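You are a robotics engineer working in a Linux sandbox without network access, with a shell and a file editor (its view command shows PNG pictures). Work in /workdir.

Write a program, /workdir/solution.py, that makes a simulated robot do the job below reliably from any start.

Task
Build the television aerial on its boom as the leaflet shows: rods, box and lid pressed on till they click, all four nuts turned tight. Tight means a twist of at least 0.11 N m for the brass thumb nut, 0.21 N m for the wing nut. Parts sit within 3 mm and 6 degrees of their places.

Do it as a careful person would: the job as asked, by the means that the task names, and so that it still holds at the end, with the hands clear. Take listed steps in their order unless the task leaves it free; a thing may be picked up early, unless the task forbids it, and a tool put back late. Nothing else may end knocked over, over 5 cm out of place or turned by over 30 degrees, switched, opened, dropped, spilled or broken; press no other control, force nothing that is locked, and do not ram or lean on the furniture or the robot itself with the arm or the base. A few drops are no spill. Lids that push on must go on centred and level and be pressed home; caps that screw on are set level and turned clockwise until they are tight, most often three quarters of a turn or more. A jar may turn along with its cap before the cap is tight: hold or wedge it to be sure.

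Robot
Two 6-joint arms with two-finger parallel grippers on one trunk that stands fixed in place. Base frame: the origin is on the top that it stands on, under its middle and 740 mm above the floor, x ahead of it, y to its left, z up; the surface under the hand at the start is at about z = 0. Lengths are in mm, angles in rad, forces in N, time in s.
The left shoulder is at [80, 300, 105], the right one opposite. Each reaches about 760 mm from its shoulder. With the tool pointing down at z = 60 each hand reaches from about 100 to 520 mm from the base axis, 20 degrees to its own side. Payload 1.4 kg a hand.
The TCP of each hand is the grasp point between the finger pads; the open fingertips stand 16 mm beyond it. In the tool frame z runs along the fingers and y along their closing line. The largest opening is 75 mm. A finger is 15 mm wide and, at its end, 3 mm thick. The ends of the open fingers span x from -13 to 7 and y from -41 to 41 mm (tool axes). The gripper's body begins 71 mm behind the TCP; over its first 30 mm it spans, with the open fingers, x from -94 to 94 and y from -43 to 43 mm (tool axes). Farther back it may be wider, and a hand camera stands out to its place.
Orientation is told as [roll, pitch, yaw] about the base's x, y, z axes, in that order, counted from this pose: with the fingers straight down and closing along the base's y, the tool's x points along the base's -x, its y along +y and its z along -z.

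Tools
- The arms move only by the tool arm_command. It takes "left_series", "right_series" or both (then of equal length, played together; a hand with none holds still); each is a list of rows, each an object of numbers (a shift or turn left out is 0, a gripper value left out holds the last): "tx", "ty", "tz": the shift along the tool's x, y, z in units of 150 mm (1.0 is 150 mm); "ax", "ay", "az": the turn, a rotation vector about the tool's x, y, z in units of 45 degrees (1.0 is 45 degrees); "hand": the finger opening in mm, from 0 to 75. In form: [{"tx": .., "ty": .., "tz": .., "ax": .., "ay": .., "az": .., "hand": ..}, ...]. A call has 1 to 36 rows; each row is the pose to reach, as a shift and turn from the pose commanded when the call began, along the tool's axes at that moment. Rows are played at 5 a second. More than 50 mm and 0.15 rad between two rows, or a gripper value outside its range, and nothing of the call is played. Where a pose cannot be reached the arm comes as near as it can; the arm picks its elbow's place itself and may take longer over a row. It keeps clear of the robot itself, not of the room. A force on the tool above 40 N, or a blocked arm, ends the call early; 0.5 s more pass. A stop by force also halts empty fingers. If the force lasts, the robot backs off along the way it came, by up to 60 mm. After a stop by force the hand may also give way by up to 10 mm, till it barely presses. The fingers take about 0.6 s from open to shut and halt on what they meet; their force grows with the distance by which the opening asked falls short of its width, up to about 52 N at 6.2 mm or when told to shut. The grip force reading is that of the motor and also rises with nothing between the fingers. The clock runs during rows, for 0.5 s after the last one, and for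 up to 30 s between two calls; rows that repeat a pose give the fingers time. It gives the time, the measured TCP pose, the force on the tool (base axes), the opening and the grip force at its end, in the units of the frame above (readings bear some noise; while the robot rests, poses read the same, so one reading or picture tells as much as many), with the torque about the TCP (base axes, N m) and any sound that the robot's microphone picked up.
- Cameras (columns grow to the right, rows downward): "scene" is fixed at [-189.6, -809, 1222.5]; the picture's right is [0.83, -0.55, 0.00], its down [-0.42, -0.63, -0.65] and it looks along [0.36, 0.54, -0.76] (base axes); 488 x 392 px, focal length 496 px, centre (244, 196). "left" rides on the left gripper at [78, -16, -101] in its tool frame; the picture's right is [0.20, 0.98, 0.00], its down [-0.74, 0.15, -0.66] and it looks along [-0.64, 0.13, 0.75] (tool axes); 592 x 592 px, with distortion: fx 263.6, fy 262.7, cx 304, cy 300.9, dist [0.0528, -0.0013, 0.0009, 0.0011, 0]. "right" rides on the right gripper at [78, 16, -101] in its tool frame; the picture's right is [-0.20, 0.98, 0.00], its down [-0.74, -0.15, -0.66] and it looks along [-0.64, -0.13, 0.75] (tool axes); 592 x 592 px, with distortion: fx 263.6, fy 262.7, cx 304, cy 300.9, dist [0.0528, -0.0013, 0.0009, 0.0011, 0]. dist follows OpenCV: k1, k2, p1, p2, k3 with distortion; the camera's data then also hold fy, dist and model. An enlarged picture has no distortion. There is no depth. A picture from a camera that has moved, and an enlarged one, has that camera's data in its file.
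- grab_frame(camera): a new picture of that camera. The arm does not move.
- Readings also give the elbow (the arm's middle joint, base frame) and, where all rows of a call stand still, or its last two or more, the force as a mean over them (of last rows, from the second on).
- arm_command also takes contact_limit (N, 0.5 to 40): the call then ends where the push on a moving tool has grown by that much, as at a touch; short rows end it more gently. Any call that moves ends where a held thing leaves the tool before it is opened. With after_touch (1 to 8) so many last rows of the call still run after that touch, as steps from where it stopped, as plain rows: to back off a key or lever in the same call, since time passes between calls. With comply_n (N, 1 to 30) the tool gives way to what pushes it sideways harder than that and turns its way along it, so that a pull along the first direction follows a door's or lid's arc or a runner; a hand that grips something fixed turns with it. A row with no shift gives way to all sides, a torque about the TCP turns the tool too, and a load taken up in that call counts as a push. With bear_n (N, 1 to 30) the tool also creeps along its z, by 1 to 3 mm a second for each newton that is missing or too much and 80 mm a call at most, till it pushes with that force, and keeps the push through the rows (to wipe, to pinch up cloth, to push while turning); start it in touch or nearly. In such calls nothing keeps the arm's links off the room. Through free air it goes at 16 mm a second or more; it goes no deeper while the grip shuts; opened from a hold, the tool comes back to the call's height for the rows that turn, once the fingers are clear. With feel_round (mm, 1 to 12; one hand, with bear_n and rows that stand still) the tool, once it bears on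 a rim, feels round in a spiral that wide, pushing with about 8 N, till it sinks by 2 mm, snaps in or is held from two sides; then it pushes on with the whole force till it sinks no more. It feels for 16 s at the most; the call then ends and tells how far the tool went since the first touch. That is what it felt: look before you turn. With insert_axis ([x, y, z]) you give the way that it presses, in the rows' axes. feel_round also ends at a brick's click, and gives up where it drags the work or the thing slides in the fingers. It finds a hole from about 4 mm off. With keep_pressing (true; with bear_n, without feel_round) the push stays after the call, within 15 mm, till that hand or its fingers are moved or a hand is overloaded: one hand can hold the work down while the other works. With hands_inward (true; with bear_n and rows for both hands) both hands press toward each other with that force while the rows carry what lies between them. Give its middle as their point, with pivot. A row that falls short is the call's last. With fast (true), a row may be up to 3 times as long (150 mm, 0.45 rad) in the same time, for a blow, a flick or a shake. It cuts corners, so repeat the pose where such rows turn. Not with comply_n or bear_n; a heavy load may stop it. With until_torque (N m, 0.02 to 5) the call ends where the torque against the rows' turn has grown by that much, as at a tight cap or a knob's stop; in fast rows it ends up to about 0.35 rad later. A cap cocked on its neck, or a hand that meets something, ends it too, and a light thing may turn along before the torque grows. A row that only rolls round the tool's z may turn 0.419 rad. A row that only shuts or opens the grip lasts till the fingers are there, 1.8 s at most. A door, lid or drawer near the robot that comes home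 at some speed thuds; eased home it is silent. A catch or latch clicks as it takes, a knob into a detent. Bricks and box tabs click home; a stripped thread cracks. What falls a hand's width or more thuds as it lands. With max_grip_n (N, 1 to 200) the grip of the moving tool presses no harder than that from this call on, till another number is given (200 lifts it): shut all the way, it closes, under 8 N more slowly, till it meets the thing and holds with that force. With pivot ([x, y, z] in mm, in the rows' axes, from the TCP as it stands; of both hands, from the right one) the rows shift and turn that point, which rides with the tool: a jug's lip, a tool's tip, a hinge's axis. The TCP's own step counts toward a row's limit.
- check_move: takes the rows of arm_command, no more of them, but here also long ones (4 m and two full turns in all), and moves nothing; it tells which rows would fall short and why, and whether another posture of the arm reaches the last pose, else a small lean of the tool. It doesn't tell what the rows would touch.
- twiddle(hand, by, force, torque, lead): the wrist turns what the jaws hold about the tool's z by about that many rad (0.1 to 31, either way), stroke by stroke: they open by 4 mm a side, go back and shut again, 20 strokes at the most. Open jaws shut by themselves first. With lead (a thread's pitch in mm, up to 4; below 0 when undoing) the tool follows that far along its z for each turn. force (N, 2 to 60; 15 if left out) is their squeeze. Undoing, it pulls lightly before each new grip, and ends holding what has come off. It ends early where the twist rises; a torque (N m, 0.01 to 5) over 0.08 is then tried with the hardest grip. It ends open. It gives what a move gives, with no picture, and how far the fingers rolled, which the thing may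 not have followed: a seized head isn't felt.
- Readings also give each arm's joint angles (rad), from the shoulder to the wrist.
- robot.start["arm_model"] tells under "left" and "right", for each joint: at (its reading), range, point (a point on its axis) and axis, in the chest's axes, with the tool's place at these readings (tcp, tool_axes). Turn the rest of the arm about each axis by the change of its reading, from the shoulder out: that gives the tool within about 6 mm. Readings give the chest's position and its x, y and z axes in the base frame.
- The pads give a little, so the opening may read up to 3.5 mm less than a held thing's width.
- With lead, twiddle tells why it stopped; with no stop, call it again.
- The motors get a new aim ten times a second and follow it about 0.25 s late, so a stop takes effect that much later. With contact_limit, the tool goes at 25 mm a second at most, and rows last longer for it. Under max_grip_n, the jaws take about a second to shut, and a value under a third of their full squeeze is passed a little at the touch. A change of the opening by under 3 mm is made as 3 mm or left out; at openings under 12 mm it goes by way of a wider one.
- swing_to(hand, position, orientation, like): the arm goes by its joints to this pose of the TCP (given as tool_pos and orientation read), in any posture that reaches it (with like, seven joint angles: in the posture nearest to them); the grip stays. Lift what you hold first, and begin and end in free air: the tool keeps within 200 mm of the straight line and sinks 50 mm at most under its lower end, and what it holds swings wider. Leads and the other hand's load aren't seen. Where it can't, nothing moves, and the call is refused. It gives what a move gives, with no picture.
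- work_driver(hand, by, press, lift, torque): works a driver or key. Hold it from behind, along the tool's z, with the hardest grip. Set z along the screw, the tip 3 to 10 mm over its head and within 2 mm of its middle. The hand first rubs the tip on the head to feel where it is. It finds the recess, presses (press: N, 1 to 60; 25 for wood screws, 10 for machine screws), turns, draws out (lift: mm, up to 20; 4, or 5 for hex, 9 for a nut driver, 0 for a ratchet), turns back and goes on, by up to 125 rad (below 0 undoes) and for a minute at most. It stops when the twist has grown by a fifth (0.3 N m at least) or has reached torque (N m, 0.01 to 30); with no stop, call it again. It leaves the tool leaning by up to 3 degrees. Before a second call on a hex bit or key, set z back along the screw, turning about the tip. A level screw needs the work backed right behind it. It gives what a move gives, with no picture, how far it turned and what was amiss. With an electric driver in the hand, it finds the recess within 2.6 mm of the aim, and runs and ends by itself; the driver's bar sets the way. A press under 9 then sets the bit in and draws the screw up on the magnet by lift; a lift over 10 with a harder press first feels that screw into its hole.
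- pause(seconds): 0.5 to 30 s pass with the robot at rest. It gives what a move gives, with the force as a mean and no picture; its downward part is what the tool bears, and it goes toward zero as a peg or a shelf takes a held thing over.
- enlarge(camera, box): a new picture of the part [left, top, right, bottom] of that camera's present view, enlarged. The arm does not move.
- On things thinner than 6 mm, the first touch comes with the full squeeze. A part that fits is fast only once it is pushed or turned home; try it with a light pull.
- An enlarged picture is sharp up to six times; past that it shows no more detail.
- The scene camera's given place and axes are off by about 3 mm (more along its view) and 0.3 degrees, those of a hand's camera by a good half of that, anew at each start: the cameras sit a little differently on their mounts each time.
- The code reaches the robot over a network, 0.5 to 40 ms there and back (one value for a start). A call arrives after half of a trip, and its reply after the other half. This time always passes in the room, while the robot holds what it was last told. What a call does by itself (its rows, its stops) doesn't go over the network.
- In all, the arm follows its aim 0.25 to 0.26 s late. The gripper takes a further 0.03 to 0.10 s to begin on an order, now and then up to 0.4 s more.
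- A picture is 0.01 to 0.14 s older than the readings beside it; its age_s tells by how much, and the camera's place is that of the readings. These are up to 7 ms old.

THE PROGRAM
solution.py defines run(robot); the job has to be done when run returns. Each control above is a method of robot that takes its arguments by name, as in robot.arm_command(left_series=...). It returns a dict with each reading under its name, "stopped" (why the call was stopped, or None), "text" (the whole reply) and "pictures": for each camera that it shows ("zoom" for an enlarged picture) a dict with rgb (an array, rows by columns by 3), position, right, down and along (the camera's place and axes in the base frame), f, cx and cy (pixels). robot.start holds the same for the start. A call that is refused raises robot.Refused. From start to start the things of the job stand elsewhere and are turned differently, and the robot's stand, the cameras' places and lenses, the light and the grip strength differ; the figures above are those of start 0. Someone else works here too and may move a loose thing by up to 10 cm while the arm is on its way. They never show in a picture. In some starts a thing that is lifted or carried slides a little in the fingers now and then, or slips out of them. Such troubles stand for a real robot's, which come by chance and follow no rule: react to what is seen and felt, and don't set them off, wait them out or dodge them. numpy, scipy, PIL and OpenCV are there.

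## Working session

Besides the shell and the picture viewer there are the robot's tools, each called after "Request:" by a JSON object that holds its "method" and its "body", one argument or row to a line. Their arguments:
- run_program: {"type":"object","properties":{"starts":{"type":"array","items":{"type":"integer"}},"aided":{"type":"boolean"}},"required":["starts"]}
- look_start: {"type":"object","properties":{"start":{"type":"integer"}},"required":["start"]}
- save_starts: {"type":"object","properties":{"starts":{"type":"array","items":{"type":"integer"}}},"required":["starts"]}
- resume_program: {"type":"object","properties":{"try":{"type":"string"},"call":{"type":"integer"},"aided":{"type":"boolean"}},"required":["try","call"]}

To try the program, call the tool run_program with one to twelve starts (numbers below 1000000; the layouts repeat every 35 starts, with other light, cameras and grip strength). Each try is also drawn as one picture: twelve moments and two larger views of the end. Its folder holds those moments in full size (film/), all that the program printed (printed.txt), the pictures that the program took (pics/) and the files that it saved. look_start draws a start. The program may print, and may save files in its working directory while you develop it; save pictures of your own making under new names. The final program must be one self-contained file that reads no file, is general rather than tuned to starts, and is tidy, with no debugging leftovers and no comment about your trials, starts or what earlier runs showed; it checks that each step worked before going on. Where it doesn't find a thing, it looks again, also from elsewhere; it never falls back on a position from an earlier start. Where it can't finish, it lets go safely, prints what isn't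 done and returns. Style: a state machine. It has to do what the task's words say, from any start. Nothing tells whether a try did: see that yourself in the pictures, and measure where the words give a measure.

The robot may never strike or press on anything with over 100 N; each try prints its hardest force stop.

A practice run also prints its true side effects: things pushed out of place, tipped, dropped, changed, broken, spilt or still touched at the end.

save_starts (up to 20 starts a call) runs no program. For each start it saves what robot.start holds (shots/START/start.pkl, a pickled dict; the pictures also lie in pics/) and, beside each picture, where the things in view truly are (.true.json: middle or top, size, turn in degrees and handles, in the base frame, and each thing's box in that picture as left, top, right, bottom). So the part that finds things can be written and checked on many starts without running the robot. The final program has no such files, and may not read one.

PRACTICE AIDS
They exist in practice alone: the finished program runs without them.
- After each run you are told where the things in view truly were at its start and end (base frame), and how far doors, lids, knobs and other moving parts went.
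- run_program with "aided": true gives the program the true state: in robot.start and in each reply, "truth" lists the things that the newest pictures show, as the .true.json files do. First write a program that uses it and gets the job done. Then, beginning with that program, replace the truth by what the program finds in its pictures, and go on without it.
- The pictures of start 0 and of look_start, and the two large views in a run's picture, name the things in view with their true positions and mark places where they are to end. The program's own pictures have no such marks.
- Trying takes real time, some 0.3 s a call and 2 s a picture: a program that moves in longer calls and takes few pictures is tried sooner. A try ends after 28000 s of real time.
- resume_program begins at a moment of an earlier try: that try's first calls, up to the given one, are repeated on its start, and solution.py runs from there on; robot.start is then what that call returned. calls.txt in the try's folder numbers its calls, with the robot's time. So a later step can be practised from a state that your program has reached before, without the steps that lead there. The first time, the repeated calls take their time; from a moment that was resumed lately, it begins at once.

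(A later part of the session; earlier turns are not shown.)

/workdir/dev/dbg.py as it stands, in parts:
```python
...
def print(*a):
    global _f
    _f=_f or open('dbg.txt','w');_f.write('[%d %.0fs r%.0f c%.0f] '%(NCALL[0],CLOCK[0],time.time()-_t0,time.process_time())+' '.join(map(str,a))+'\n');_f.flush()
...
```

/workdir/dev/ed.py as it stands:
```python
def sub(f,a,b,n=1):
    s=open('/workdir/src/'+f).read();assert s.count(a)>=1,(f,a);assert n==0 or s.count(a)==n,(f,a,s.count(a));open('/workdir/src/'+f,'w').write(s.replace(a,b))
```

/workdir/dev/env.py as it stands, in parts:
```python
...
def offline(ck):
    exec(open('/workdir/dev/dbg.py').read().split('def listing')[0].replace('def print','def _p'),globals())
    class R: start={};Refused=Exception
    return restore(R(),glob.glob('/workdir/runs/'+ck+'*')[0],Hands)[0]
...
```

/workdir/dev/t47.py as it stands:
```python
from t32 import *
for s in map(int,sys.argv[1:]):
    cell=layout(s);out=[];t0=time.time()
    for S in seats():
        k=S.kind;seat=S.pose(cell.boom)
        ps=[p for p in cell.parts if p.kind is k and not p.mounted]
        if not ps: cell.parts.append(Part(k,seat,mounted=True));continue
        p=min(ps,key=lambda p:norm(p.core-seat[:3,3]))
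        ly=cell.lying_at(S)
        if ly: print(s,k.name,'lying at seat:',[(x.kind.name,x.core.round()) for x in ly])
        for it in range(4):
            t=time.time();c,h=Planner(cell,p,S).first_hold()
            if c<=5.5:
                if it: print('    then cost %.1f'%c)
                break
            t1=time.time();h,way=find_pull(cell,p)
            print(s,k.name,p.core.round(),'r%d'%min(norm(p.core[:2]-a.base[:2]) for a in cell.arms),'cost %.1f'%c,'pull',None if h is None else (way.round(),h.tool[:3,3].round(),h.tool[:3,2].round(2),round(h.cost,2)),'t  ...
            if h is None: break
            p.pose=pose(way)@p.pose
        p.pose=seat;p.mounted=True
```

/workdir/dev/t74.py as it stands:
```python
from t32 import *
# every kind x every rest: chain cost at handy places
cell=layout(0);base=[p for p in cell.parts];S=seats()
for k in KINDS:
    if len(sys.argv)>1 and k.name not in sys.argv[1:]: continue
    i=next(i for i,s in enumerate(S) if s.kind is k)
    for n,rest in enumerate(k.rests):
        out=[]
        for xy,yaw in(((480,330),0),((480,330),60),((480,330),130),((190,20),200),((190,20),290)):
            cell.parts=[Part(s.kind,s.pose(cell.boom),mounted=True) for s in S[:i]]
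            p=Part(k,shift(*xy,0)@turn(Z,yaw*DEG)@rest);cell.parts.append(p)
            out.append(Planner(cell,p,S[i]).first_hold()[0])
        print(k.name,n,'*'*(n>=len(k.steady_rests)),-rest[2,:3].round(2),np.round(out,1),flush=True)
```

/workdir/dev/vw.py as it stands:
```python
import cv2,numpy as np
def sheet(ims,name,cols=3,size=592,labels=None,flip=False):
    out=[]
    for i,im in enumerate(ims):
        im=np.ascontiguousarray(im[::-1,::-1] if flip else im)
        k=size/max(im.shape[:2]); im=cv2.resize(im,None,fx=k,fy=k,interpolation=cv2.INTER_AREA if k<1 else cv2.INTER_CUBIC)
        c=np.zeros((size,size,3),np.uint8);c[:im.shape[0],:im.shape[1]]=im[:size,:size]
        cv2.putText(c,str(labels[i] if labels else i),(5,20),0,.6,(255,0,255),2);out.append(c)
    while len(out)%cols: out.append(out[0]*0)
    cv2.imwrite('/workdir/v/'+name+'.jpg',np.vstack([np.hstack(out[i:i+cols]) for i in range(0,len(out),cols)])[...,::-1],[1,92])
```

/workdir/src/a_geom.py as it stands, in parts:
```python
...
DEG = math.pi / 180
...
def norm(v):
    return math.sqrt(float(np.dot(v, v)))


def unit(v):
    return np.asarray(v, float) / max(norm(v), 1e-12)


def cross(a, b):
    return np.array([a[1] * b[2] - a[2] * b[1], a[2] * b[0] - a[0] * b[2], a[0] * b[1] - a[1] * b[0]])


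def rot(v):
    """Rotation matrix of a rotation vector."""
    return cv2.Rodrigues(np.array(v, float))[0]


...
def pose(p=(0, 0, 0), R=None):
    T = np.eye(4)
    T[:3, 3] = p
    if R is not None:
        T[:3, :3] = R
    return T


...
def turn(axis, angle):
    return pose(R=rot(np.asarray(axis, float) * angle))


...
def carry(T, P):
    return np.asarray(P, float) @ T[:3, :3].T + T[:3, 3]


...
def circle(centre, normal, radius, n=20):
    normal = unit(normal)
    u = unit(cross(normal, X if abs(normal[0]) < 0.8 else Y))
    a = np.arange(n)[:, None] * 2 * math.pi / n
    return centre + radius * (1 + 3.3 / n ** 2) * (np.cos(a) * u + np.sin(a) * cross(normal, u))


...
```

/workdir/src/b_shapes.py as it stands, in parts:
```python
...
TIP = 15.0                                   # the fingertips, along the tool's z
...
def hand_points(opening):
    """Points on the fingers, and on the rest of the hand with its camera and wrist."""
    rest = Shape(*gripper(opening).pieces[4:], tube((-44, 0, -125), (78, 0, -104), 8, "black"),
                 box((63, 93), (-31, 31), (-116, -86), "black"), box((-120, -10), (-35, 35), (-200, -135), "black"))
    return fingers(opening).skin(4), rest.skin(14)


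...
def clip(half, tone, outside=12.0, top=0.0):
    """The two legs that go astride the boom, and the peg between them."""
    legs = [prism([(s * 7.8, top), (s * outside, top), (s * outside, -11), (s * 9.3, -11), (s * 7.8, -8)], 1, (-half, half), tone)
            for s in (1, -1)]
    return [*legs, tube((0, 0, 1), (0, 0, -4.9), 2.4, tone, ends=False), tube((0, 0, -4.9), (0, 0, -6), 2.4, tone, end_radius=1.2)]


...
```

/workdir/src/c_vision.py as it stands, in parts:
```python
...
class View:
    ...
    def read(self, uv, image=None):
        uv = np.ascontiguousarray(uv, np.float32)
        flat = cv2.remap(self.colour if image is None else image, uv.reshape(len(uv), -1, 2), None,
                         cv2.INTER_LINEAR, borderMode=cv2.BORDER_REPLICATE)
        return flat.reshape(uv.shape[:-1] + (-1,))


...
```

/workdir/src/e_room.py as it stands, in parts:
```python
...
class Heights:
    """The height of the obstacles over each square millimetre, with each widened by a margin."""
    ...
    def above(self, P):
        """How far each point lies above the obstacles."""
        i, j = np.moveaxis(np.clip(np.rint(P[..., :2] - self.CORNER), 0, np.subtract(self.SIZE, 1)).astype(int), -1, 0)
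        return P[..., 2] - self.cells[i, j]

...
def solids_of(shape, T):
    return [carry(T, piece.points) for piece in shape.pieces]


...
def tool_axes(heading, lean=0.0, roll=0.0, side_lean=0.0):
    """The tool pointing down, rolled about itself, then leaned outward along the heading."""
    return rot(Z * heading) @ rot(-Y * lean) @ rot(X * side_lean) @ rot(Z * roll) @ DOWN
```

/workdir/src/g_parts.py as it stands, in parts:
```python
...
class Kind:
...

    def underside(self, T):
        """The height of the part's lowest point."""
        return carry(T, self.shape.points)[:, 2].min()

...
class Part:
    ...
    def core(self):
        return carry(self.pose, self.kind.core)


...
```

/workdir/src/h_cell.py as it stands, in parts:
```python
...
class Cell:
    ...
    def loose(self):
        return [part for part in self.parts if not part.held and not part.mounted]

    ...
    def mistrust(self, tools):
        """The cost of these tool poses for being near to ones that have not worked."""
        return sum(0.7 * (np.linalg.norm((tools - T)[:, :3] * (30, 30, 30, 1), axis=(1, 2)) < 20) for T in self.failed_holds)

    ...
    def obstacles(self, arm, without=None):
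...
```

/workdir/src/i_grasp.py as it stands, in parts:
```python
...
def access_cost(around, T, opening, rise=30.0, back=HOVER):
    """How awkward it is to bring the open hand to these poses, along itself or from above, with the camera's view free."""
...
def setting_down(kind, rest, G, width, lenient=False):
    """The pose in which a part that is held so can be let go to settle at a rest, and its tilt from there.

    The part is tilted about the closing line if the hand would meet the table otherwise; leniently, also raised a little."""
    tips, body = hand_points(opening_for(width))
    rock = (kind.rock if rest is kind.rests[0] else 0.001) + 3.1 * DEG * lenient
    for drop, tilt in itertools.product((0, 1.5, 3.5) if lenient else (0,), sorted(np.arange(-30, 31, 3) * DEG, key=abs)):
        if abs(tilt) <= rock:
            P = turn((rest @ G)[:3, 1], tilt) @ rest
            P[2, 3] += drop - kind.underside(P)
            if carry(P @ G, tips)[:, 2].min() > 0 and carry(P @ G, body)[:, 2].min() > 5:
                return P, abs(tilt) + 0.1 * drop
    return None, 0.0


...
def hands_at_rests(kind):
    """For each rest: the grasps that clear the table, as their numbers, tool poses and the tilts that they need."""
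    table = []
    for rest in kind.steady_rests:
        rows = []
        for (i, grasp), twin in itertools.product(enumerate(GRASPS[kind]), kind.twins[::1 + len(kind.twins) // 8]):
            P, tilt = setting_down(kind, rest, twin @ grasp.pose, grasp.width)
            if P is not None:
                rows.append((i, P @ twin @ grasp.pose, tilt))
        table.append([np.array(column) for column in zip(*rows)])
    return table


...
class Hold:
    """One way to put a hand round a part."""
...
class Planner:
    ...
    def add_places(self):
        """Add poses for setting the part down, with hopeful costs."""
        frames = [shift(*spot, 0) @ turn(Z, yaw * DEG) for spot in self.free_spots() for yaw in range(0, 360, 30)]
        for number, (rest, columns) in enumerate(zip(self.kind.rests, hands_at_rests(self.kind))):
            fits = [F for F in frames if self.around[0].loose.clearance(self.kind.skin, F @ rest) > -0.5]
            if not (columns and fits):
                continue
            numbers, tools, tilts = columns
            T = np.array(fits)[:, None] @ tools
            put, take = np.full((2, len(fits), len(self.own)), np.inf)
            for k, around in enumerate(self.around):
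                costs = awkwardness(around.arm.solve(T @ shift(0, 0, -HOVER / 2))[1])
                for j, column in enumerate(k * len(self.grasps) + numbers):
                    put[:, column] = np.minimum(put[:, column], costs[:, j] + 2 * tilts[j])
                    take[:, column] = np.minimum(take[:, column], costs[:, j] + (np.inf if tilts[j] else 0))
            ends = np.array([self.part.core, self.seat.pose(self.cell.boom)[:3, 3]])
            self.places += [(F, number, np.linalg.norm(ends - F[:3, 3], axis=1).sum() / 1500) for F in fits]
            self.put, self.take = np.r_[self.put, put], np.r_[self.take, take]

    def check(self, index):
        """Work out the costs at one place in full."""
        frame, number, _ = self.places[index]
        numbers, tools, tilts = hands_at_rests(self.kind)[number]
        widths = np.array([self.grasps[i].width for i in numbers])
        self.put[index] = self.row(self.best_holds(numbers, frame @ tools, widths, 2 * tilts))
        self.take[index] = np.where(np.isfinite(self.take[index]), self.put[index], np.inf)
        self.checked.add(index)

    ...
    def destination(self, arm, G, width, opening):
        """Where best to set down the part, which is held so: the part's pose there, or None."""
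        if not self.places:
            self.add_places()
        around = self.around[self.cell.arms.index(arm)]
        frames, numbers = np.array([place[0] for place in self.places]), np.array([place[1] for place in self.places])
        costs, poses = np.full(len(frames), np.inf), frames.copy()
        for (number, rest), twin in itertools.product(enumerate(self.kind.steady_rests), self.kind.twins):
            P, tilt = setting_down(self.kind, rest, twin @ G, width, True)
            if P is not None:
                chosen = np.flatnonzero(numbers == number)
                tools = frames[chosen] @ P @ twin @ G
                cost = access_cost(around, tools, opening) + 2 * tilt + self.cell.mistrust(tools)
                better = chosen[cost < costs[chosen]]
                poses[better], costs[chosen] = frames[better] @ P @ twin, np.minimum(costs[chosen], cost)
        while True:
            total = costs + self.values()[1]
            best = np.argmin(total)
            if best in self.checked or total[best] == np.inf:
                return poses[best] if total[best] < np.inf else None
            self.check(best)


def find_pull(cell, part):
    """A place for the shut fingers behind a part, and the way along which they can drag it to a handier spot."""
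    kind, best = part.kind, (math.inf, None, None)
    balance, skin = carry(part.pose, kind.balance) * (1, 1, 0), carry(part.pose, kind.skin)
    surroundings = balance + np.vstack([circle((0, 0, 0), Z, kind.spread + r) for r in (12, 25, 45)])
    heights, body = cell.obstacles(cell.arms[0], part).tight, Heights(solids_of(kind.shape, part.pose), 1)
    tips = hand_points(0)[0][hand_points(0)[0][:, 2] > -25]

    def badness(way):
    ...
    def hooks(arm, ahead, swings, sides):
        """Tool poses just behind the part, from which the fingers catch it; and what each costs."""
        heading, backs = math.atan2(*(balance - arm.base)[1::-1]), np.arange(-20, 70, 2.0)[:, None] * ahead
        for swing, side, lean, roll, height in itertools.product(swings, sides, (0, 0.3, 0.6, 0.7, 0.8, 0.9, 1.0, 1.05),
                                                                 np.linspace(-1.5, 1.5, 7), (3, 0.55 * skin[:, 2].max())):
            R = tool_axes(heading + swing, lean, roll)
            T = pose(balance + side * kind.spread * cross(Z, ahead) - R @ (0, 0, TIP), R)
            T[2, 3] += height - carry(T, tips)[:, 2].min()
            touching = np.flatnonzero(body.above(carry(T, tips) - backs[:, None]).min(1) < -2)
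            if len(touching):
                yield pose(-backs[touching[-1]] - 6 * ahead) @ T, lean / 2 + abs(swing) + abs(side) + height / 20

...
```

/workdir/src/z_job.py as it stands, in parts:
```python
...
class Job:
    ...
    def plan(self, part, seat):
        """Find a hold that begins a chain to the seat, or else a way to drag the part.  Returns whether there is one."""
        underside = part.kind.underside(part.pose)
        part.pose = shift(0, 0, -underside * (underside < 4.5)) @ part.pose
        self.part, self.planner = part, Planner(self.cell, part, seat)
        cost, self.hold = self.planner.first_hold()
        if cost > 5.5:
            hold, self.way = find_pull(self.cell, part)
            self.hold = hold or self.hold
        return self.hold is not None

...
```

```bash
cd /workdir && export OMP_NUM_THREADS=1 OPENBLAS_NUM_THREADS=1 && cat dev/ed.py && python - <<'E'
exec(open('dev/ed.py').read())
sub('g_parts.py','''    def underside(self, T):''','''    def leeway(self, rest, axis):
        """How far the part can be tilted from a rest about this axis and still fall back, with some room to spare."""
        P, balance = carry(rest, self.shape.points), carry(rest, self.balance)
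        return 0.7 * math.atan2(((P[P[:, 2] < 0.15] - balance) @ cross(axis, Z)).max(), balance[2])

    def underside(self, T):''')
sub('i_grasp.py','''    """The pose in which a part that is held so can be let go to settle at a rest, and its tilt from there.
''','''    """The pose in which a part that is held so can be let go to settle at a rest, and the risk of that.
''')
sub('i_grasp.py','''    for drop, tilt in itertools.product((0, 1.5, 3.5) if lenient else (0,), sorted(np.arange(-30, 31, 3) * DEG, key=abs)):
        if abs(tilt) <= rock:
            P = turn((rest @ G)[:3, 1], tilt) @ rest
            P[2, 3] += drop - kind.underside(P)
            if carry(P @ G, tips)[:, 2].min() > 0 and carry(P @ G, body)[:, 2].min() > 5:
                return P, abs(tilt) + 0.1 * drop
    return None, 0.0
''','''    axis, tilts = (rest @ G)[:3, 1], sorted(np.arange(-45, 46, 3) * DEG, key=abs)
    least, most = -kind.leeway(rest, -axis) - 3.1 * DEG * lenient, kind.leeway(rest, axis) + 3.1 * DEG * lenient
    for bold, drop, tilt in itertools.product((False, True), (0, 1.5, 3.5) if lenient else (0,), tilts):
        if (abs(tilt) > rock and least < tilt < most) if bold else abs(tilt) <= rock:
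            P = turn(axis, tilt) @ rest
            P[2, 3] += drop - kind.underside(P)
            if carry(P @ G, tips)[:, 2].min() > 0 and carry(P @ G, body)[:, 2].min() > 5:
                return P, 2 * (abs(tilt) + 0.1 * drop + bold)
    return None, 0.0
''')
sub('i_grasp.py','''as their numbers, tool poses and the tilts that they need."""''','''as their numbers, tool poses and the risks of letting go."""''')
sub('i_grasp.py','''            P, tilt = setting_down(kind, rest, twin @ grasp.pose, grasp.width)
            if P is not None:
                rows.append((i, P @ twin @ grasp.pose, tilt))''','''            P, risk = setting_down(kind, rest, twin @ grasp.pose, grasp.width)
            if P is not None:
                rows.append((i, P @ twin @ grasp.pose, risk))''')
sub('i_grasp.py','''            numbers, tools, tilts = columns''','''            numbers, tools, risks = columns''')
sub('i_grasp.py','''costs[:, j] + 2 * tilts[j])''','''costs[:, j] + risks[j])''')
sub('i_grasp.py','''(np.inf if tilts[j] else 0)''','''(np.inf if risks[j] else 0)''')
sub('i_grasp.py','''        numbers, tools, tilts = hands_at_rests''','''        numbers, tools, risks = hands_at_rests''')
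sub('i_grasp.py','''widths, 2 * tilts))''','''widths, risks))''')
sub('i_grasp.py','''            P, tilt = setting_down(self.kind, rest, twin @ G, width, True)''','''            P, risk = setting_down(self.kind, rest, twin @ G, width, True)''')
sub('i_grasp.py','''opening) + 2 * tilt + self''','''opening) + risk + self''')
E
cd dev; time python t74.py | grep -v " 0  \["
```

```text
def sub(f,a,b,n=1):
    s=open('/workdir/src/'+f).read();assert s.count(a)>=1,(f,a);assert n==0 or s.count(a)==n,(f,a,s.count(a));open('/workdir/src/'+f,'w').write(s.replace(a,b))
0.6401443481445312
clamp block 1  [-1. -0. -0.] [5.8 3.8 6.6 5.6 5.6]
clamp block 2  [-0. -0.  1.] [11.7 10.3 10.4 10.2 10.7]
strap 1  [ 1.   -0.    0.09] [10.  10.   6.5  9.8  6.4]
strap 2  [-0. -0.  1.] [12.2 10.4 10.4 12.1 10.8]
wing nut 1  [-0.   -0.94  0.33] [2.8 4.6 4.6 4.4 4.4]
wing nut 2  [-0. -0.  1.] [7.5 7.8 7.8 7.2 7.7]
wing nut 3 * [ 0.26 -0.97  0.  ] [2.7 5.4 3.9 2.6 3.4]
wing nut 4 * [-0.26 -0.97  0.  ] [2.1 4.  5.4 2.2 5.2]
box base 1  [-0.   -0.88 -0.48] [2.6 5.2 5.2 2.3 4.7]
box base 2  [-0.85 -0.    0.53] [7.2 5.  7.2 6.5 6.5]
box base 3  [-0.   -0.75  0.66] [5.5 7.8 7.8 4.7 7.1]
dipole 1  [-0.  1. -0.] [5.8 inf inf 6.6 6.6]
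dipole 2  [-0.   -0.37  0.93] [11.1 11.3 11.  11.9 12.8]
dipole 3 * [-0. -0. -1.] [0.2 0.1 1.  0.  0. ]
board 1  [-0.    0.92  0.39] [6.4 6.  8.5 5.8 6. ]
board 2  [-0. -0.  1.] [8.5 8.6 8.7 8.4 8.5]
thumb nut 1  [-0.99 -0.16 -0.  ] [5.2 3.6 5.7 4.8 3.6]
thumb nut 2  [-0. -0.  1.] [9.6 9.6 9.6 9.2 9.2]
lid 1  [-1. -0. -0.] [3.8 2.  3.8 2.3 1.8]
lid 2  [-0. -1. -0.] [inf 4.1 4.  3.9 3.5]
lid 3  [-0. -0.  1.] [6.1 4.4 4.2 5.3 4.1]
reflector 1  [-0.  1. -0.] [3.7 2.1 3.7 1.8 3.8]
reflector 2  [-0. -0.  1.] [5.7 5.7 7.8 5.2 6.9]
rod 1  [-0.  1. -0.] [3.8 2.2 3.9 1.6 3.7]
rod 2  [-0. -0.  1.] [5.9 5.9 8.4 5.2 6.9]
real	2m19.055s
user	2m17.494s
sys	0m1.538s
```

```bash
cd /workdir && cat dev/tr.sh dev/l.sh; cat dev/env.py | head -60; ls runs | tail -16; grep -n "chain wing nut" runs/035_start4/dbg.txt | head -20
```

```text
#!/bin/bash
# tr.sh run : troubles only
for d in /workdir/runs/$1*; do echo "== $(basename $d) $(tail -1 $d/dbg.txt | cut -c1-50) MISS $(grep -c MISS $d/dbg.txt) picks $(grep -c '> pick' $d/dbg.txt)"; sed 's/^\[\([0-9]*\) [^]]*\]/\1/; s/  */ /g' $d/dbg.txt | grep -E '^[0-9]+ [a-z_]+: |thud|crack|Traceback' | sed 's/; the commanded.*//; s/stopped in row [0-9]* ([a-z]* hand)://; s/the fingers/fingers/; s/ the / /g; s/; nothing moved//' | cut -c1-100 | uniq -f1 -c | sed 's/^ *1 //; s/^ *\([0-9]*\) \([0-9]* [a-z]\)/x\1 \2/' | head -${2:-24} | tr '\n' '|'; echo; done
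#!/bin/bash
# l.sh run [from to] : compact log
sed 's/^\[\([0-9]*\) [^]]*\]/\1/; s/  */ /g; s/; the commanded pose is now the measured one//g; s/{.stopped in row.*//; s/\[ /[/g; s/ \]/]/g; s/\. / /g; s/\.\]/]/g' /workdir/runs/$1/dbg.txt | awk -v a=${2:-0} -v b=${3:-99999} '$1>=a && $1<=b' | cut -c1-${W:-170}
import sys,pickle,glob,time,json,os
sys.path.insert(0,'/workdir/dev')
for _f in sorted(glob.glob('/workdir/src/[a-y]_*.py')): exec(compile(open(_f).read(),_f,'exec'))
from vw import sheet
np.set_printoptions(precision=2,suppress=True,linewidth=160)
def draw(view,items,blockers=(),k=1,count=500,crop=None):
    im=cv2.resize(view.rgb,None,fx=k,fy=k,interpolation=cv2.INTER_CUBIC) if k!=1 else view.rgb.copy()
    cols=[(0,255,0),(255,0,255),(0,255,255),(255,0,0),(0,0,255)]
    for j,(shape,T) in enumerate(items):
        line=outline(shape,T,view,blockers,count)
        if len(line.points)==0: continue
        for u in (trace(line,T,view)[0]+.5)*k-.5: cv2.circle(im,(int(u[0]*16),int(u[1]*16)),14,cols[j%5],-1,cv2.LINE_AA,4)
    return im
def rectify(view,T,xs,ys,z,res):
    x,y=np.meshgrid(np.arange(*xs,res),np.arange(*ys,res))
    uv=view.project(carry(T,np.stack([x,y,x*0+z],-1)))
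    return cv2.remap(view.rgb,uv.astype(np.float32),None,cv2.INTER_CUBIC)
def unpack(d):
    v=View.__new__(View);v.__dict__.update(d)
    w=View(dict(rgb=d['rgb'],f=1,cx=0,cy=0,right=X,down=Y,along=Z,position=Z));v.colour=w.colour;return v
def lastrun(k=-1): return sorted(glob.glob('/workdir/runs/*'))[k]
def survey(r):
    l=pickle.load(open(f'/workdir/runs/{r}/log.pkl','rb'));l['v']=[unpack(v[4]) for v in l['views']];return l
SURVEYS=['014_start1','015_start5','016_start0','016_start3','016_start8','016_start14']
NAMES={'short aerial rod':ROD,'long reflector rod':REFLECTOR,'mast clamp block':BLOCK,'mast clamp strap':STRAP,'wing nut':WING_NUT,'brass thumb nut':THUMB_NUT,'junction box base':BASE,'folded dipole':DIPOLE,'matching board':BOARD,'junction box lid':LID}
def drawfit(view,shape,T,blockers=(),size=390,count=250,pad=8):
    line=outline(shape,T,view,blockers,count);uv,n,sc=trace(line,T,view);w=np.hypot(.3*sc,.7);off,cl=edge_offsets(view,uv,n,w)
    lo,hi=uv.min(0)-pad,uv.max(0)+pad;c=(lo+hi)/2;k=size/(hi-lo).max()
    M=np.array([[k,0,size/2-k*c[0]],[0,k,size/2-k*c[1]]]);im=cv2.warpAffine(view.rgb,M,(size,size),flags=cv2.INTER_CUBIC)
    for u,g in zip(uv*k+M[:,2],cl*(np.abs(off)<1.2*w)): cv2.circle(im,(int(u[0]*16),int(u[1]*16)),18,(0,255,0) if g>.5 else (255,0,0),-1,cv2.LINE_AA,4)
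    return im
def gather(kind,S=None,runs=None,border=90,thr=.45):
    obs=[];S=S or kind.shape
    for r in runs or SURVEYS:
        l=survey(r)
        for t in l['truth'].values():
            if NAMES.get(t['name']) is not kind: continue
            c=np.array(t['centre'])+[l['boom'][0,3]-330,0,0]
            for (side,q,P,m,_),v in zip(l['views'],l['v']):
                if not v.inside(v.project(c[None]),border).all() or gripper(75).hides(carry(inv(P),c[None]),carry(inv(P),v.pose[:3,3]),15)[0]: continue
                rest=kind.rests[1] if t['tilt']>45 else kind.rests[0];best=None
                for y in (0,90,180,-90):
                    T=shift(c[0],c[1],0)@turn(Z,(t['yaw']+y)*DEG)@rest
                    for T0 in slide(S,[T],v,12):
                        T0=kind.dropped(T0,v,0)
                        f=fit(S,T0,[v],trust((8,8,1.2),(.5,.5,10)),(),np.geomspace(2.5,.3,6),count=200)
                        if best is None or f.score>best.score: best=f;E=T0
                if best and best.score>thr: obs.append(dict(views=[v],T=best.pose,E=E,prior=trust((8,8,1.2),(.5,.5,10)),score=best.score))
    return obs
def offline(ck):
    exec(open('/workdir/dev/dbg.py').read().split('def listing')[0].replace('def print','def _p'),globals())
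    class R: start={};Refused=Exception
    return restore(R(),glob.glob('/workdir/runs/'+ck+'*')[0],Hands)[0]
def tilt(T): return round(math.degrees(math.acos(np.clip(T[2,2],-1,1))))

@functools.lru_cache(None)
def _pics(run):
    d=glob.glob('/workdir/runs/%s*'%run)[0]
    calls=[int(l.split()[0]) for l in open(d+'/calls.txt') if 'enlarge' in l or 'grab_frame' in l]
    files=sorted(glob.glob(d+'/pics/*.png'),key=lambda f:int(os.path.basename(f).split('_')[0]))
035_start1
035_start14
035_start16
035_start17
035_start19
035_start2
035_start3
035_start4
035_start5
035_start7
035_start8
035_start9
036_start0
036_start1
036_start2
036_start3
98:[272 469s r519 c68]   chain wing nut [ 363. -156.    5.] tilt 109 cost inf
106:[279 493s r539 c74]   chain wing nut [ 363. -156.    6.] tilt 108 cost 5.30 right w 30 z [ 0.19 -0.19 -0.96] 
123:[305 547s r570 c78]   chain wing nut [ 348. -158.    9.] tilt 85 cost inf
133:[315 605s r718 c192]   chain wing nut [ 493. -217.    5.] tilt 109 cost inf
134:[315 605s r718 c193]   chain wing nut [ 350. -160.   10.] tilt 96 cost inf
139:[317 641s r852 c302]   chain wing nut [ 349. -158.    9.] tilt 76 cost 6.42 right w 30 z [-0.17  0.19 -0.97] 
147:[325 686s r1030 c419]   chain wing nut [ 349. -164.    8.] tilt 83 cost 7.26 right w 30 z [-0.05  0.22 -0.97] 
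153:[327 720s r1164 c526]   chain wing nut [ 351. -162.   11.] tilt 69 cost 6.09 right w 30 z [ 0.11  0.17 -0.98] 
160:[331 761s r1313 c641]   chain wing nut [ 349. -162.    8.] tilt 86 cost inf
167:[335 802s r1435 c721]   chain wing nut [ 350. -162.    6.] tilt 101 cost inf
175:[341 842s r1540 c794]   chain wing nut [ 347. -165.   10.] tilt 86 cost inf
184:[351 894s r1660 c872]   chain wing nut [ 350. -166.    8.] tilt 90 cost inf
189:[353 927s r1790 c978]   chain wing nut [ 351. -166.    8.] tilt 73 cost 5.95 right w 30 z [-0.18  0.05 -0.98] 
197:[361 969s r1915 c1083]   chain wing nut [ 355. -173.    5.] tilt 83 cost inf
205:[371 1018s r1957 c1102]   chain wing nut [ 353. -171.   11.] tilt 89 cost 6.79 right w 30 z [ 0.03  0.24 -0.97] 
213:[379 1037s r1971 c1106]   chain wing nut [ 368. -189.    6.] tilt 109 cost 6.47 right w 30 z [ 0.41  0.3  -0.86] 
220:[383 1047s r1981 c1109]   chain wing nut [ 368. -189.    6.] tilt 110 cost 6.47 right w 30 z [ 0.41  0.31 -0.86] 
228:[393 1074s r1998 c1112]   chain wing nut [ 494. -221.    5.] tilt 108 cost inf
229:[393 1074s r1998 c1113]   chain wing nut [ 397. -228.    5.] tilt 109 cost inf
233:[395 1078s r2002 c1114]   chain wing nut [ 397. -228.    5.] tilt 109 cost inf
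```

```bash
cd /workdir && cat src/e_room.py
```

```text
# ---------------------------------------------------------------------------
# Obstacles, as maps of heights, and ways between them
# ---------------------------------------------------------------------------

WORK_AREA = ((-265, 435), (-505, 600))       # the table's free part, in the boom's frame
PARKED = np.array([-1.55, -0.1, 1.35, 1.2, math.pi / 2, 0.0])


class Heights:
    """The height of the obstacles over each square millimetre, with each widened by a margin."""
    CORNER, SIZE = np.array([-300, -1200]), (1300, 2400)

    def __init__(self, solids, margin):
        self.cells = np.zeros(self.SIZE, np.int16)
        for points in sorted(solids, key=lambda p: p[:, 2].max()):
            rim = cv2.convexHull(np.rint((points[:, :2] - self.CORNER)[:, ::-1] * 8).astype(np.int32))
            top = math.ceil(points[:, 2].max() - 0.3)
            cv2.fillConvexPoly(self.cells, rim, top, shift=3)
            cv2.polylines(self.cells, [rim], True, top, round(2 * margin), shift=3)

    def above(self, P):
        """How far each point lies above the obstacles."""
        i, j = np.moveaxis(np.clip(np.rint(P[..., :2] - self.CORNER), 0, np.subtract(self.SIZE, 1)).astype(int), -1, 0)
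        return P[..., 2] - self.cells[i, j]

    def clearance(self, points, poses):
        """The least height of the points above the obstacles, at each of the poses."""
        return self.above(carry_all(poses, points)).min(-1)


def solids_of(shape, T):
    return [carry(T, piece.points) for piece in shape.pieces]


def slab(xs, ys, top):
    return np.array([(x, y, top) for x in xs for y in ys], float)


def furniture(boom, leaflet):
    """What stands round the work: the cradle, the leaflet, the wall, and other people's kits."""
    (_, back), (right, left) = WORK_AREA
    room = [slab((back + 25, 700), (-1500, 1500), 900),
            slab((-130, back), (right - 30, -1500), 70), slab((230, back), (right - 200, -1500), 300),
            slab((-300, back), (left + 130, 1500), 170), slab((230, back), (left + 130, 1500), 300)]
    stand = [slab((x, 190), (-217, 217), (x + 14) * 265 / 142) for x in range(-4, 140, 10)]
    return ([carry(boom, points) for points in room] + [carry(leaflet, points) for points in stand]
            + solids_of(BOOM, boom) + solids_of(STEP, boom))


class Obstacles:
    """What one arm has to keep clear of while the other is parked."""

    def __init__(self, arm, solids):
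        self.arm = arm
        x, y, _ = arm.base
        solids = solids + [circle((x, y, 150), Z, 48), circle((x, -y, 450), Z, 70),
                           slab((x - 70, x + 80), (-y, -y * 2.5), 550), slab((-200, 55), (-90, 90), 500),
                           slab((x - 40, x + 40), (y - 102, y + 102), 8), slab((x - 40, x + 40), (-y - 102, -y + 102), 8)]
        self.tight, self.loose = Heights(solids, 1.5), Heights(solids, 9)

    def room(self, P):
        """How far the points lie above the obstacles, at the least; 0 if one of them is close beside an obstacle."""
        return np.minimum(self.tight.above(P).min(-1), np.maximum(self.loose.above(P).min(-1), 0))

    def bulk_clearance(self, q, T, opening):
        """Of the hand's body, the wrist and the forearm."""
        places = self.arm.chain(q)[1]
        round_it = np.array([(0, 0, -40), (35, 0, -20), (-35, 0, -20), (0, 40, -20), (0, -40, -20)])
        links = [places[..., 3:4, :] * (1 - t) + places[..., 2:3, :] * t + round_it for t in (0, 0.3, 0.6)]
        points = np.concatenate(links + [carry_all(T, hand_points(round(opening))[1])], -2)
        return np.minimum(self.room(points), self.arm.own_clearance(q))

    def far_clearance(self, q, T, opening, load=None):
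        """Of the whole hand, and of the points that it carries."""
        points = hand_points(round(opening))[0][::3]
        points = points if load is None else np.r_[points, load]
        return np.minimum(self.room(carry_all(T, points)), self.bulk_clearance(q, T, opening))

    def routes(self, start, goal):
        """Corner postures of the ways to try: leaning the arm back more and more, then by a detour."""
        def raised(q, lean):
            return np.r_[q[0], max(q[1] - lean, min(q[1], -0.45)), q[2:]]

        leans = sorted(itertools.product((0, 0.12, 0.3, 0.55), repeat=2), key=sum)
        for a, b in leans:
            yield [start, raised(start, a), raised(goal, b), goal]
        dice = np.random.default_rng(0)
        for k in range(150):
            a, b = leans[k % len(leans)]
            first, last = raised(start, a), raised(goal, b)
            middle = np.r_[0.0, PARKED[1:]] if k % 3 else (first + last) / 2
            vias = [np.where(dice.random(6) < 0.5, q, middle + dice.normal(0, 0.002 * k, 6)) for q in (first, last)]
            yield [start, first, *np.clip(vias, self.arm.limits[0] + 0.05, self.arm.limits[1] - 0.05), last, goal]

    def way_to(self, goal, opening, load=None):
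        """Postures that lead to the goal, clear of everything."""
        arm, best = self.arm, (math.inf, None)
        ends = np.array([arm.q, goal])
        needed = np.clip(self.far_clearance(ends, arm.pose_at(ends), opening, load) - 2, 0, 15)
        for corners in self.routes(*ends):
            path = joint_path(arm, corners, 10)
            gone = 10.0 * np.arange(len(path))
            wanted = np.minimum(np.minimum(needed[0] + 0.2 * gone, needed[1] + 0.2 * gone[::-1]), 15)
            clear = self.far_clearance(path, arm.pose_at(path), opening, load)
            short = (wanted - clear + 20 * (clear < 0))[1:].max(initial=0)
            best = min(best, (short, corners), key=lambda item: item[0])
            if short <= 0:
                break
        if best[0] > 10:
            raise NoWay("there is no clear way")
        return joint_path(arm, best[1], 36)


def joint_path(kinematics, corners, step_mm):
    """Postures between the corners, so close that no point of the hand moves much more than a step."""
    path = []
    for a, b in zip(corners, corners[1:]):
        T = kinematics.chain(np.linspace(a, b, 5))[0]
        moves = np.array([apart(A, B) for A, B in zip(T, T[1:])]).max(0) * 4
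        path += list(np.linspace(a, b, 1 + math.ceil(max(moves[0], 330 * moves[1]) / step_mm))[1:])
    return np.array(path or [corners[-1]])


def tool_axes(heading, lean=0.0, roll=0.0, side_lean=0.0):
    """The tool pointing down, rolled about itself, then leaned outward along the heading."""
    return rot(Z * heading) @ rot(-Y * lean) @ rot(X * side_lean) @ rot(Z * roll) @ DOWN
```

```bash
cd /workdir && export OMP_NUM_THREADS=1 OPENBLAS_NUM_THREADS=1 && ls runs/035_start4/ck03* | head -20; cat > dev/t75.py <<'E'
from env import *
import cProfile,pstats
cell=offline('035_start4/ck0305')
p=min(cell.loose(),key=lambda p:norm(p.core[:2]-(348,-158)));print(p.kind.name,p.core,cell.boom[:3,3])
pr=cProfile.Profile();pr.enable();h,way=find_pull(cell,p);pr.disable()
print(h and (h.tool[:3,3],h.tool[:3,2],h.cost),way)
pstats.Stats(pr).sort_stats('cumtime').print_stats(12)
E
cd dev && python t75.py | cut -c1-150 | grep -v '^$'
```

```text
runs/035_start4/ck0305_choose_wing_nut.pkl
runs/035_start4/ck0311_look_round_wing_nut.pkl
runs/035_start4/ck0315_choose_wing_nut.pkl
runs/035_start4/ck0317_choose_wing_nut.pkl
runs/035_start4/ck0323_look_round_wing_nut.pkl
runs/035_start4/ck0325_choose_wing_nut.pkl
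runs/035_start4/ck0327_choose_wing_nut.pkl
runs/035_start4/ck0329_look_round_wing_nut.pkl
runs/035_start4/ck0331_choose_wing_nut.pkl
runs/035_start4/ck0333_look_round_wing_nut.pkl
runs/035_start4/ck0335_choose_wing_nut.pkl
runs/035_start4/ck0337_look_round_wing_nut.pkl
runs/035_start4/ck0341_choose_wing_nut.pkl
runs/035_start4/ck0347_look_round_wing_nut.pkl
runs/035_start4/ck0351_choose_wing_nut.pkl
runs/035_start4/ck0353_choose_wing_nut.pkl
runs/035_start4/ck0359_look_round_wing_nut.pkl
runs/035_start4/ck0361_choose_wing_nut.pkl
runs/035_start4/ck0365_look_round_wing_nut.pkl
runs/035_start4/ck0371_choose_wing_nut.pkl
wing nut [ 348.13 -158.21    8.57] [ 318.01 -179.19    0.  ]
(array([ 336.91, -178.14,   24.24]), array([ 0.,  0., -1.]), np.float64(2.8468476784028014)) [51.96 30.    0.  ]
         4729316 function calls (4729272 primitive calls) in 109.846 seconds
   Ordered by: cumulative time
   List reduced from 205 to 12 due to restriction <12>
   ncalls  tottime  percall  cumtime  percall filename:lineno(function)
        1    0.057    0.057  109.846  109.846 /workdir/src/i_grasp.py:314(find_pull)
      300    0.208    0.001   78.319    0.261 /workdir/src/i_grasp.py:98(access_cost)
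    55295   46.776    0.001   69.161    0.001 /workdir/src/e_room.py:21(above)
      600    0.233    0.000   40.825    0.068 /workdir/src/e_room.py:26(clearance)
      300    1.804    0.006   34.301    0.114 /workdir/src/e_room.py:65(bulk_clearance)
    51999    8.588    0.000   31.363    0.001 /workdir/src/i_grasp.py:330(hooks)
      300    0.100    0.000   25.091    0.084 /workdir/src/e_room.py:61(room)
     1200   19.354    0.016   19.357    0.016 /workdir/src/a_geom.py:67(carry_all)
    56495    0.034    0.000   17.601    0.000 {method 'clip' of 'numpy.ndarray' objects}
```

```bash
cd /workdir && export OMP_NUM_THREADS=1 OPENBLAS_NUM_THREADS=1 && sed -n 55,75p src/a_geom.py && for d in runs/035_start{1,2,5,8}; do tail -1 $d/dbg.txt | cut -c1-60; done
```

```text
def turn(axis, angle):
    return pose(R=rot(np.asarray(axis, float) * angle))


def inv(T):
    return pose(-T[:3, :3].T @ T[:3, 3], T[:3, :3].T)


def carry(T, P):
    return np.asarray(P, float) @ T[:3, :3].T + T[:3, 3]


def carry_all(poses, P):
    """The points, carried by each of a stack of poses."""
    return P @ poses[..., :3, :3].swapaxes(-1, -2) + poses[..., None, :3, 3]


def nudge(T, d):
    """T shifted by d[:3] and turned by d[3:] about its own origin, along the outer axes."""
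    return pose(T[:3, 3] + d[:3], rot(d[3:]) @ T[:3, :3])

[2150 3474s r4235 c222] The aerial is built.
[2008 3378s r4191 c255] The aerial is built.
[3629 4684s r5258 c247] The aerial is built.
[2164 3518s r4359 c213] The aerial is built.
```

```bash
cd /workdir && export OMP_NUM_THREADS=1 OPENBLAS_NUM_THREADS=1 && python - <<'E'
exec(open('dev/ed.py').read())
sub('a_geom.py','''    return P @ poses[..., :3, :3].swapaxes(-1, -2) + poses[..., None, :3, 3]
''','''    rows = poses[..., :3, :]
    return (rows.reshape(-1, 4) @ np.c_[P, np.ones(len(P))].T).reshape(*rows.shape[:-1], len(P)).swapaxes(-1, -2)
''')
sub('e_room.py','''        i, j = np.moveaxis(np.clip(np.rint(P[..., :2] - self.CORNER), 0, np.subtract(self.SIZE, 1)).astype(int), -1, 0)
        return P[..., 2] - self.cells[i, j]
''','''        i, j = ((P[..., k] + (0.5 - self.CORNER[k])).astype(int) for k in (0, 1))
        return P[..., 2] - self.cells.take(i * self.SIZE[1] + j, mode="clip")
''')
s=open('src/i_grasp.py').read()
i=s.index('def find_pull')
s=s[:i]+'''def find_pull(cell, part, gain):
    """A place for the shut fingers behind a part, and the way along which they can drag it to a spot that is handier by this gain."""
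    kind, best = part.kind, (math.inf, None, None)
    balance, skin = carry(part.pose, kind.balance) * (1, 1, 0), carry(part.pose, kind.skin)
    surroundings = balance + np.vstack([circle((0, 0, 0), Z, kind.spread + r) for r in (12, 25, 45)])
    heights, body = cell.obstacles(cell.arms[0], part).tight, Heights(solids_of(kind.shape, part.pose), 1)
    tips = hand_points(0)[0][hand_points(0)[0][:, 2] > -25]

    def badness(way):
        far = min(norm(balance + way - arm.base) for arm in cell.arms)
        return max(far - 450, 200 - far, 0) / 60 + 4 * np.mean(heights.above(surroundings + way) < 0)

    def way_cost(way):
        """A long part follows the fingers best when it lies across the way."""
        return badness(way) + np.ptp(skin @ way) / np.ptp(skin @ cross(Z, way))

    def hooks(arm, way, swings, sides):
        """Tool poses just behind the part, from which the fingers catch it; and what each costs."""
        heading, backs = math.atan2(*(balance - arm.base)[1::-1]), np.arange(-20, 70, 2.0)[:, None] * unit(way)
        for swing, side, lean, roll, height in itertools.product(swings, sides, (0, 0.3, 0.6, 0.7, 0.8, 0.9, 1.0, 1.05),
                                                                 np.linspace(-1.5, 1.5, 7), (3, 0.55 * skin[:, 2].max())):
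            cost = way_cost(way) + lean / 2 + abs(swing) + abs(side) + height / 20
            if cost < best[0]:
                R = tool_axes(heading + swing, lean, roll)
                T = pose(balance + side * kind.spread * cross(Z, unit(way)) - R @ (0, 0, TIP), R)
                T[2, 3] += height - carry(T, tips)[:, 2].min()
                touching = np.flatnonzero(body.above(carry(T, tips) - backs[:, None]).min(1) < -2)
                if len(touching):
                    yield pose(-backs[touching[-1]] - 6 * unit(way)) @ T, cost

    ways = [length * rot(Z * angle * DEG) @ X for angle in range(0, 360, 15) for length in (35, 60, 90)]
    ways = [way for way in ways if badness(way) < badness(0) - gain
            and heights.above(skin * (1, 1, 0) + np.linspace(15 * unit(way), way, 8)[:, None]).min() >= 0]
    arms = [arm for arm in cell.arms if norm(balance - arm.base) < 760]
    for swings, sides in (((0,), (0,)), ((0.25, -0.25), (0,)), ((0,), (0.8, -0.8)), ((0.75, 0.5, 0.25, -0.25, -0.5, -0.75), (0, 0.8, -0.8))):
        for way, arm in itertools.product(sorted(ways, key=way_cost)[:10], arms):
            options = list(hooks(arm, way, swings, sides))
            if options:
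                tools, costs = (np.array(column) for column in zip(*options))
                own = costs + cell.mistrust(tools)
                for share in np.linspace(0, 1, 5):
                    able = costs < best[0]
                    costs[able] = np.maximum(costs[able], own[able] + access_cost(cell.obstacles(arm, part), pose(share * way) @ tools[able], 0))
                if costs.min() < best[0]:
                    best = costs.min(), Hold(arm, None, tools[np.argmin(costs)], 0, costs.min()), way
        if best[1]:
            break
    return best[1:]


'''
s=s.replace('''            cost = way_cost(way) + lean / 2''','''            cost = least + lean / 2''').replace('''        for swing, side, lean, roll, height in itertools.product(swings''','''        least = way_cost(way)
        for swing, side, lean, roll, height in itertools.product(swings''')
open('src/i_grasp.py','w').write(s)
sub('z_job.py','find_pull(self.cell, part)','find_pull(self.cell, part, 0.2 if self.hold or self.moves < 6 else -0.4)')
E
sed -i 's/find_pull(cell,p)/find_pull(cell,p,0.2)/' dev/t75.py dev/t47.py; cd dev && python t75.py | cut -c1-150 | grep -v '^$' | head -12
```

```text
wing nut [ 348.13 -158.21    8.57] [ 318.01 -179.19    0.  ]
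(array([ 336.91, -178.14,   24.24]), array([ 0.,  0., -1.]), np.float64(2.8468476784028014)) [51.96 30.    0.  ]
         872911 function calls (872903 primitive calls) in 3.166 seconds
   Ordered by: cumulative time
   List reduced from 209 to 12 due to restriction <12>
   ncalls  tottime  percall  cumtime  percall filename:lineno(function)
        1    0.013    0.013    3.166    3.166 /workdir/src/i_grasp.py:314(find_pull)
     7603    1.230    0.000    2.220    0.000 /workdir/src/i_grasp.py:330(hooks)
      300    0.017    0.000    0.864    0.003 /workdir/src/i_grasp.py:98(access_cost)
     9091    0.231    0.000    0.740    0.000 /workdir/src/e_room.py:21(above)
    27273    0.213    0.000    0.372    0.000 /workdir/src/e_room.py:23(<genexpr>)
      300    0.062    0.000    0.365    0.001 /workdir/src/e_room.py:65(bulk_clearance)
```

```bash
cd /workdir/dev && export OMP_NUM_THREADS=1 OPENBLAS_NUM_THREADS=1 && (time python t47.py 0 1 2 3 4 5 6 7 8 9 > /tmp/a.txt 2>&1 & python t47.py 10 11 12 13 14 15 16 17 18 19 > /tmp/b.txt 2>&1; wait); cat /tmp/a.txt /tmp/b.txt | sed 's/array//g; s/np.float64//g; s/  */ /g' | cut -c1-130 | grep -E "None|inf|lying|Error" | head -40; cat /tmp/a.txt /tmp/b.txt | wc -l
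```

```text
4 dipole lying at seat: [('board', ([426., -19., 3.]))]
8 dipole lying at seat: [('board', ([464., -58., 3.])), ('reflector', ([237., -49., 8.]))]
9 clamp block [687. 575. 11.] r684 cost inf pull (([-90., 0., 0.]), ([714., 600., 22.]), ([ 0.86, -0.08, -0.5 ]), (5.32)) t 0.3 4.
9 clamp block [597. 575. 11.] r603 cost inf pull (([-35., 0., 0.]), ([620., 571., 16.]), ([ 0.57, 0.29, -0.76]), (3.0)) t 0.3 0.1
14 box base lying at seat: [('thumb nut', ([382., 298., 8.]))]
14 dipole lying at seat: [('thumb nut', ([382., 298., 8.]))]
14 board lying at seat: [('thumb nut', ([382., 298., 8.]))]
14 thumb nut lying at seat: [('thumb nut', ([382., 298., 8.]))]
14 thumb nut [382. 298. 8.] r322 cost inf pull None t 1.0 20.6
14 rod lying at seat: [('rod', ([421., 242., 8.]))]
15 dipole lying at seat: [('lid', ([440., 165., 18.]))]
17 box base lying at seat: [('thumb nut', ([390., 42., 8.]))]
17 dipole lying at seat: [('thumb nut', ([390., 42., 8.]))]
17 board lying at seat: [('thumb nut', ([390., 42., 8.]))]
18 wing nut [ 453. -124. 6.] r430 cost 6.1 pull None t 1.2 0.0
18 dipole lying at seat: [('board', ([193., 4., 3.]))]
19 dipole lying at seat: [('board', ([238., 35., 3.]))]
19 board [238. 35. 3.] r319 cost inf pull None t 0.4 0.0
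32
real	1m38.489s
user	1m37.012s
sys	0m0.210s
```

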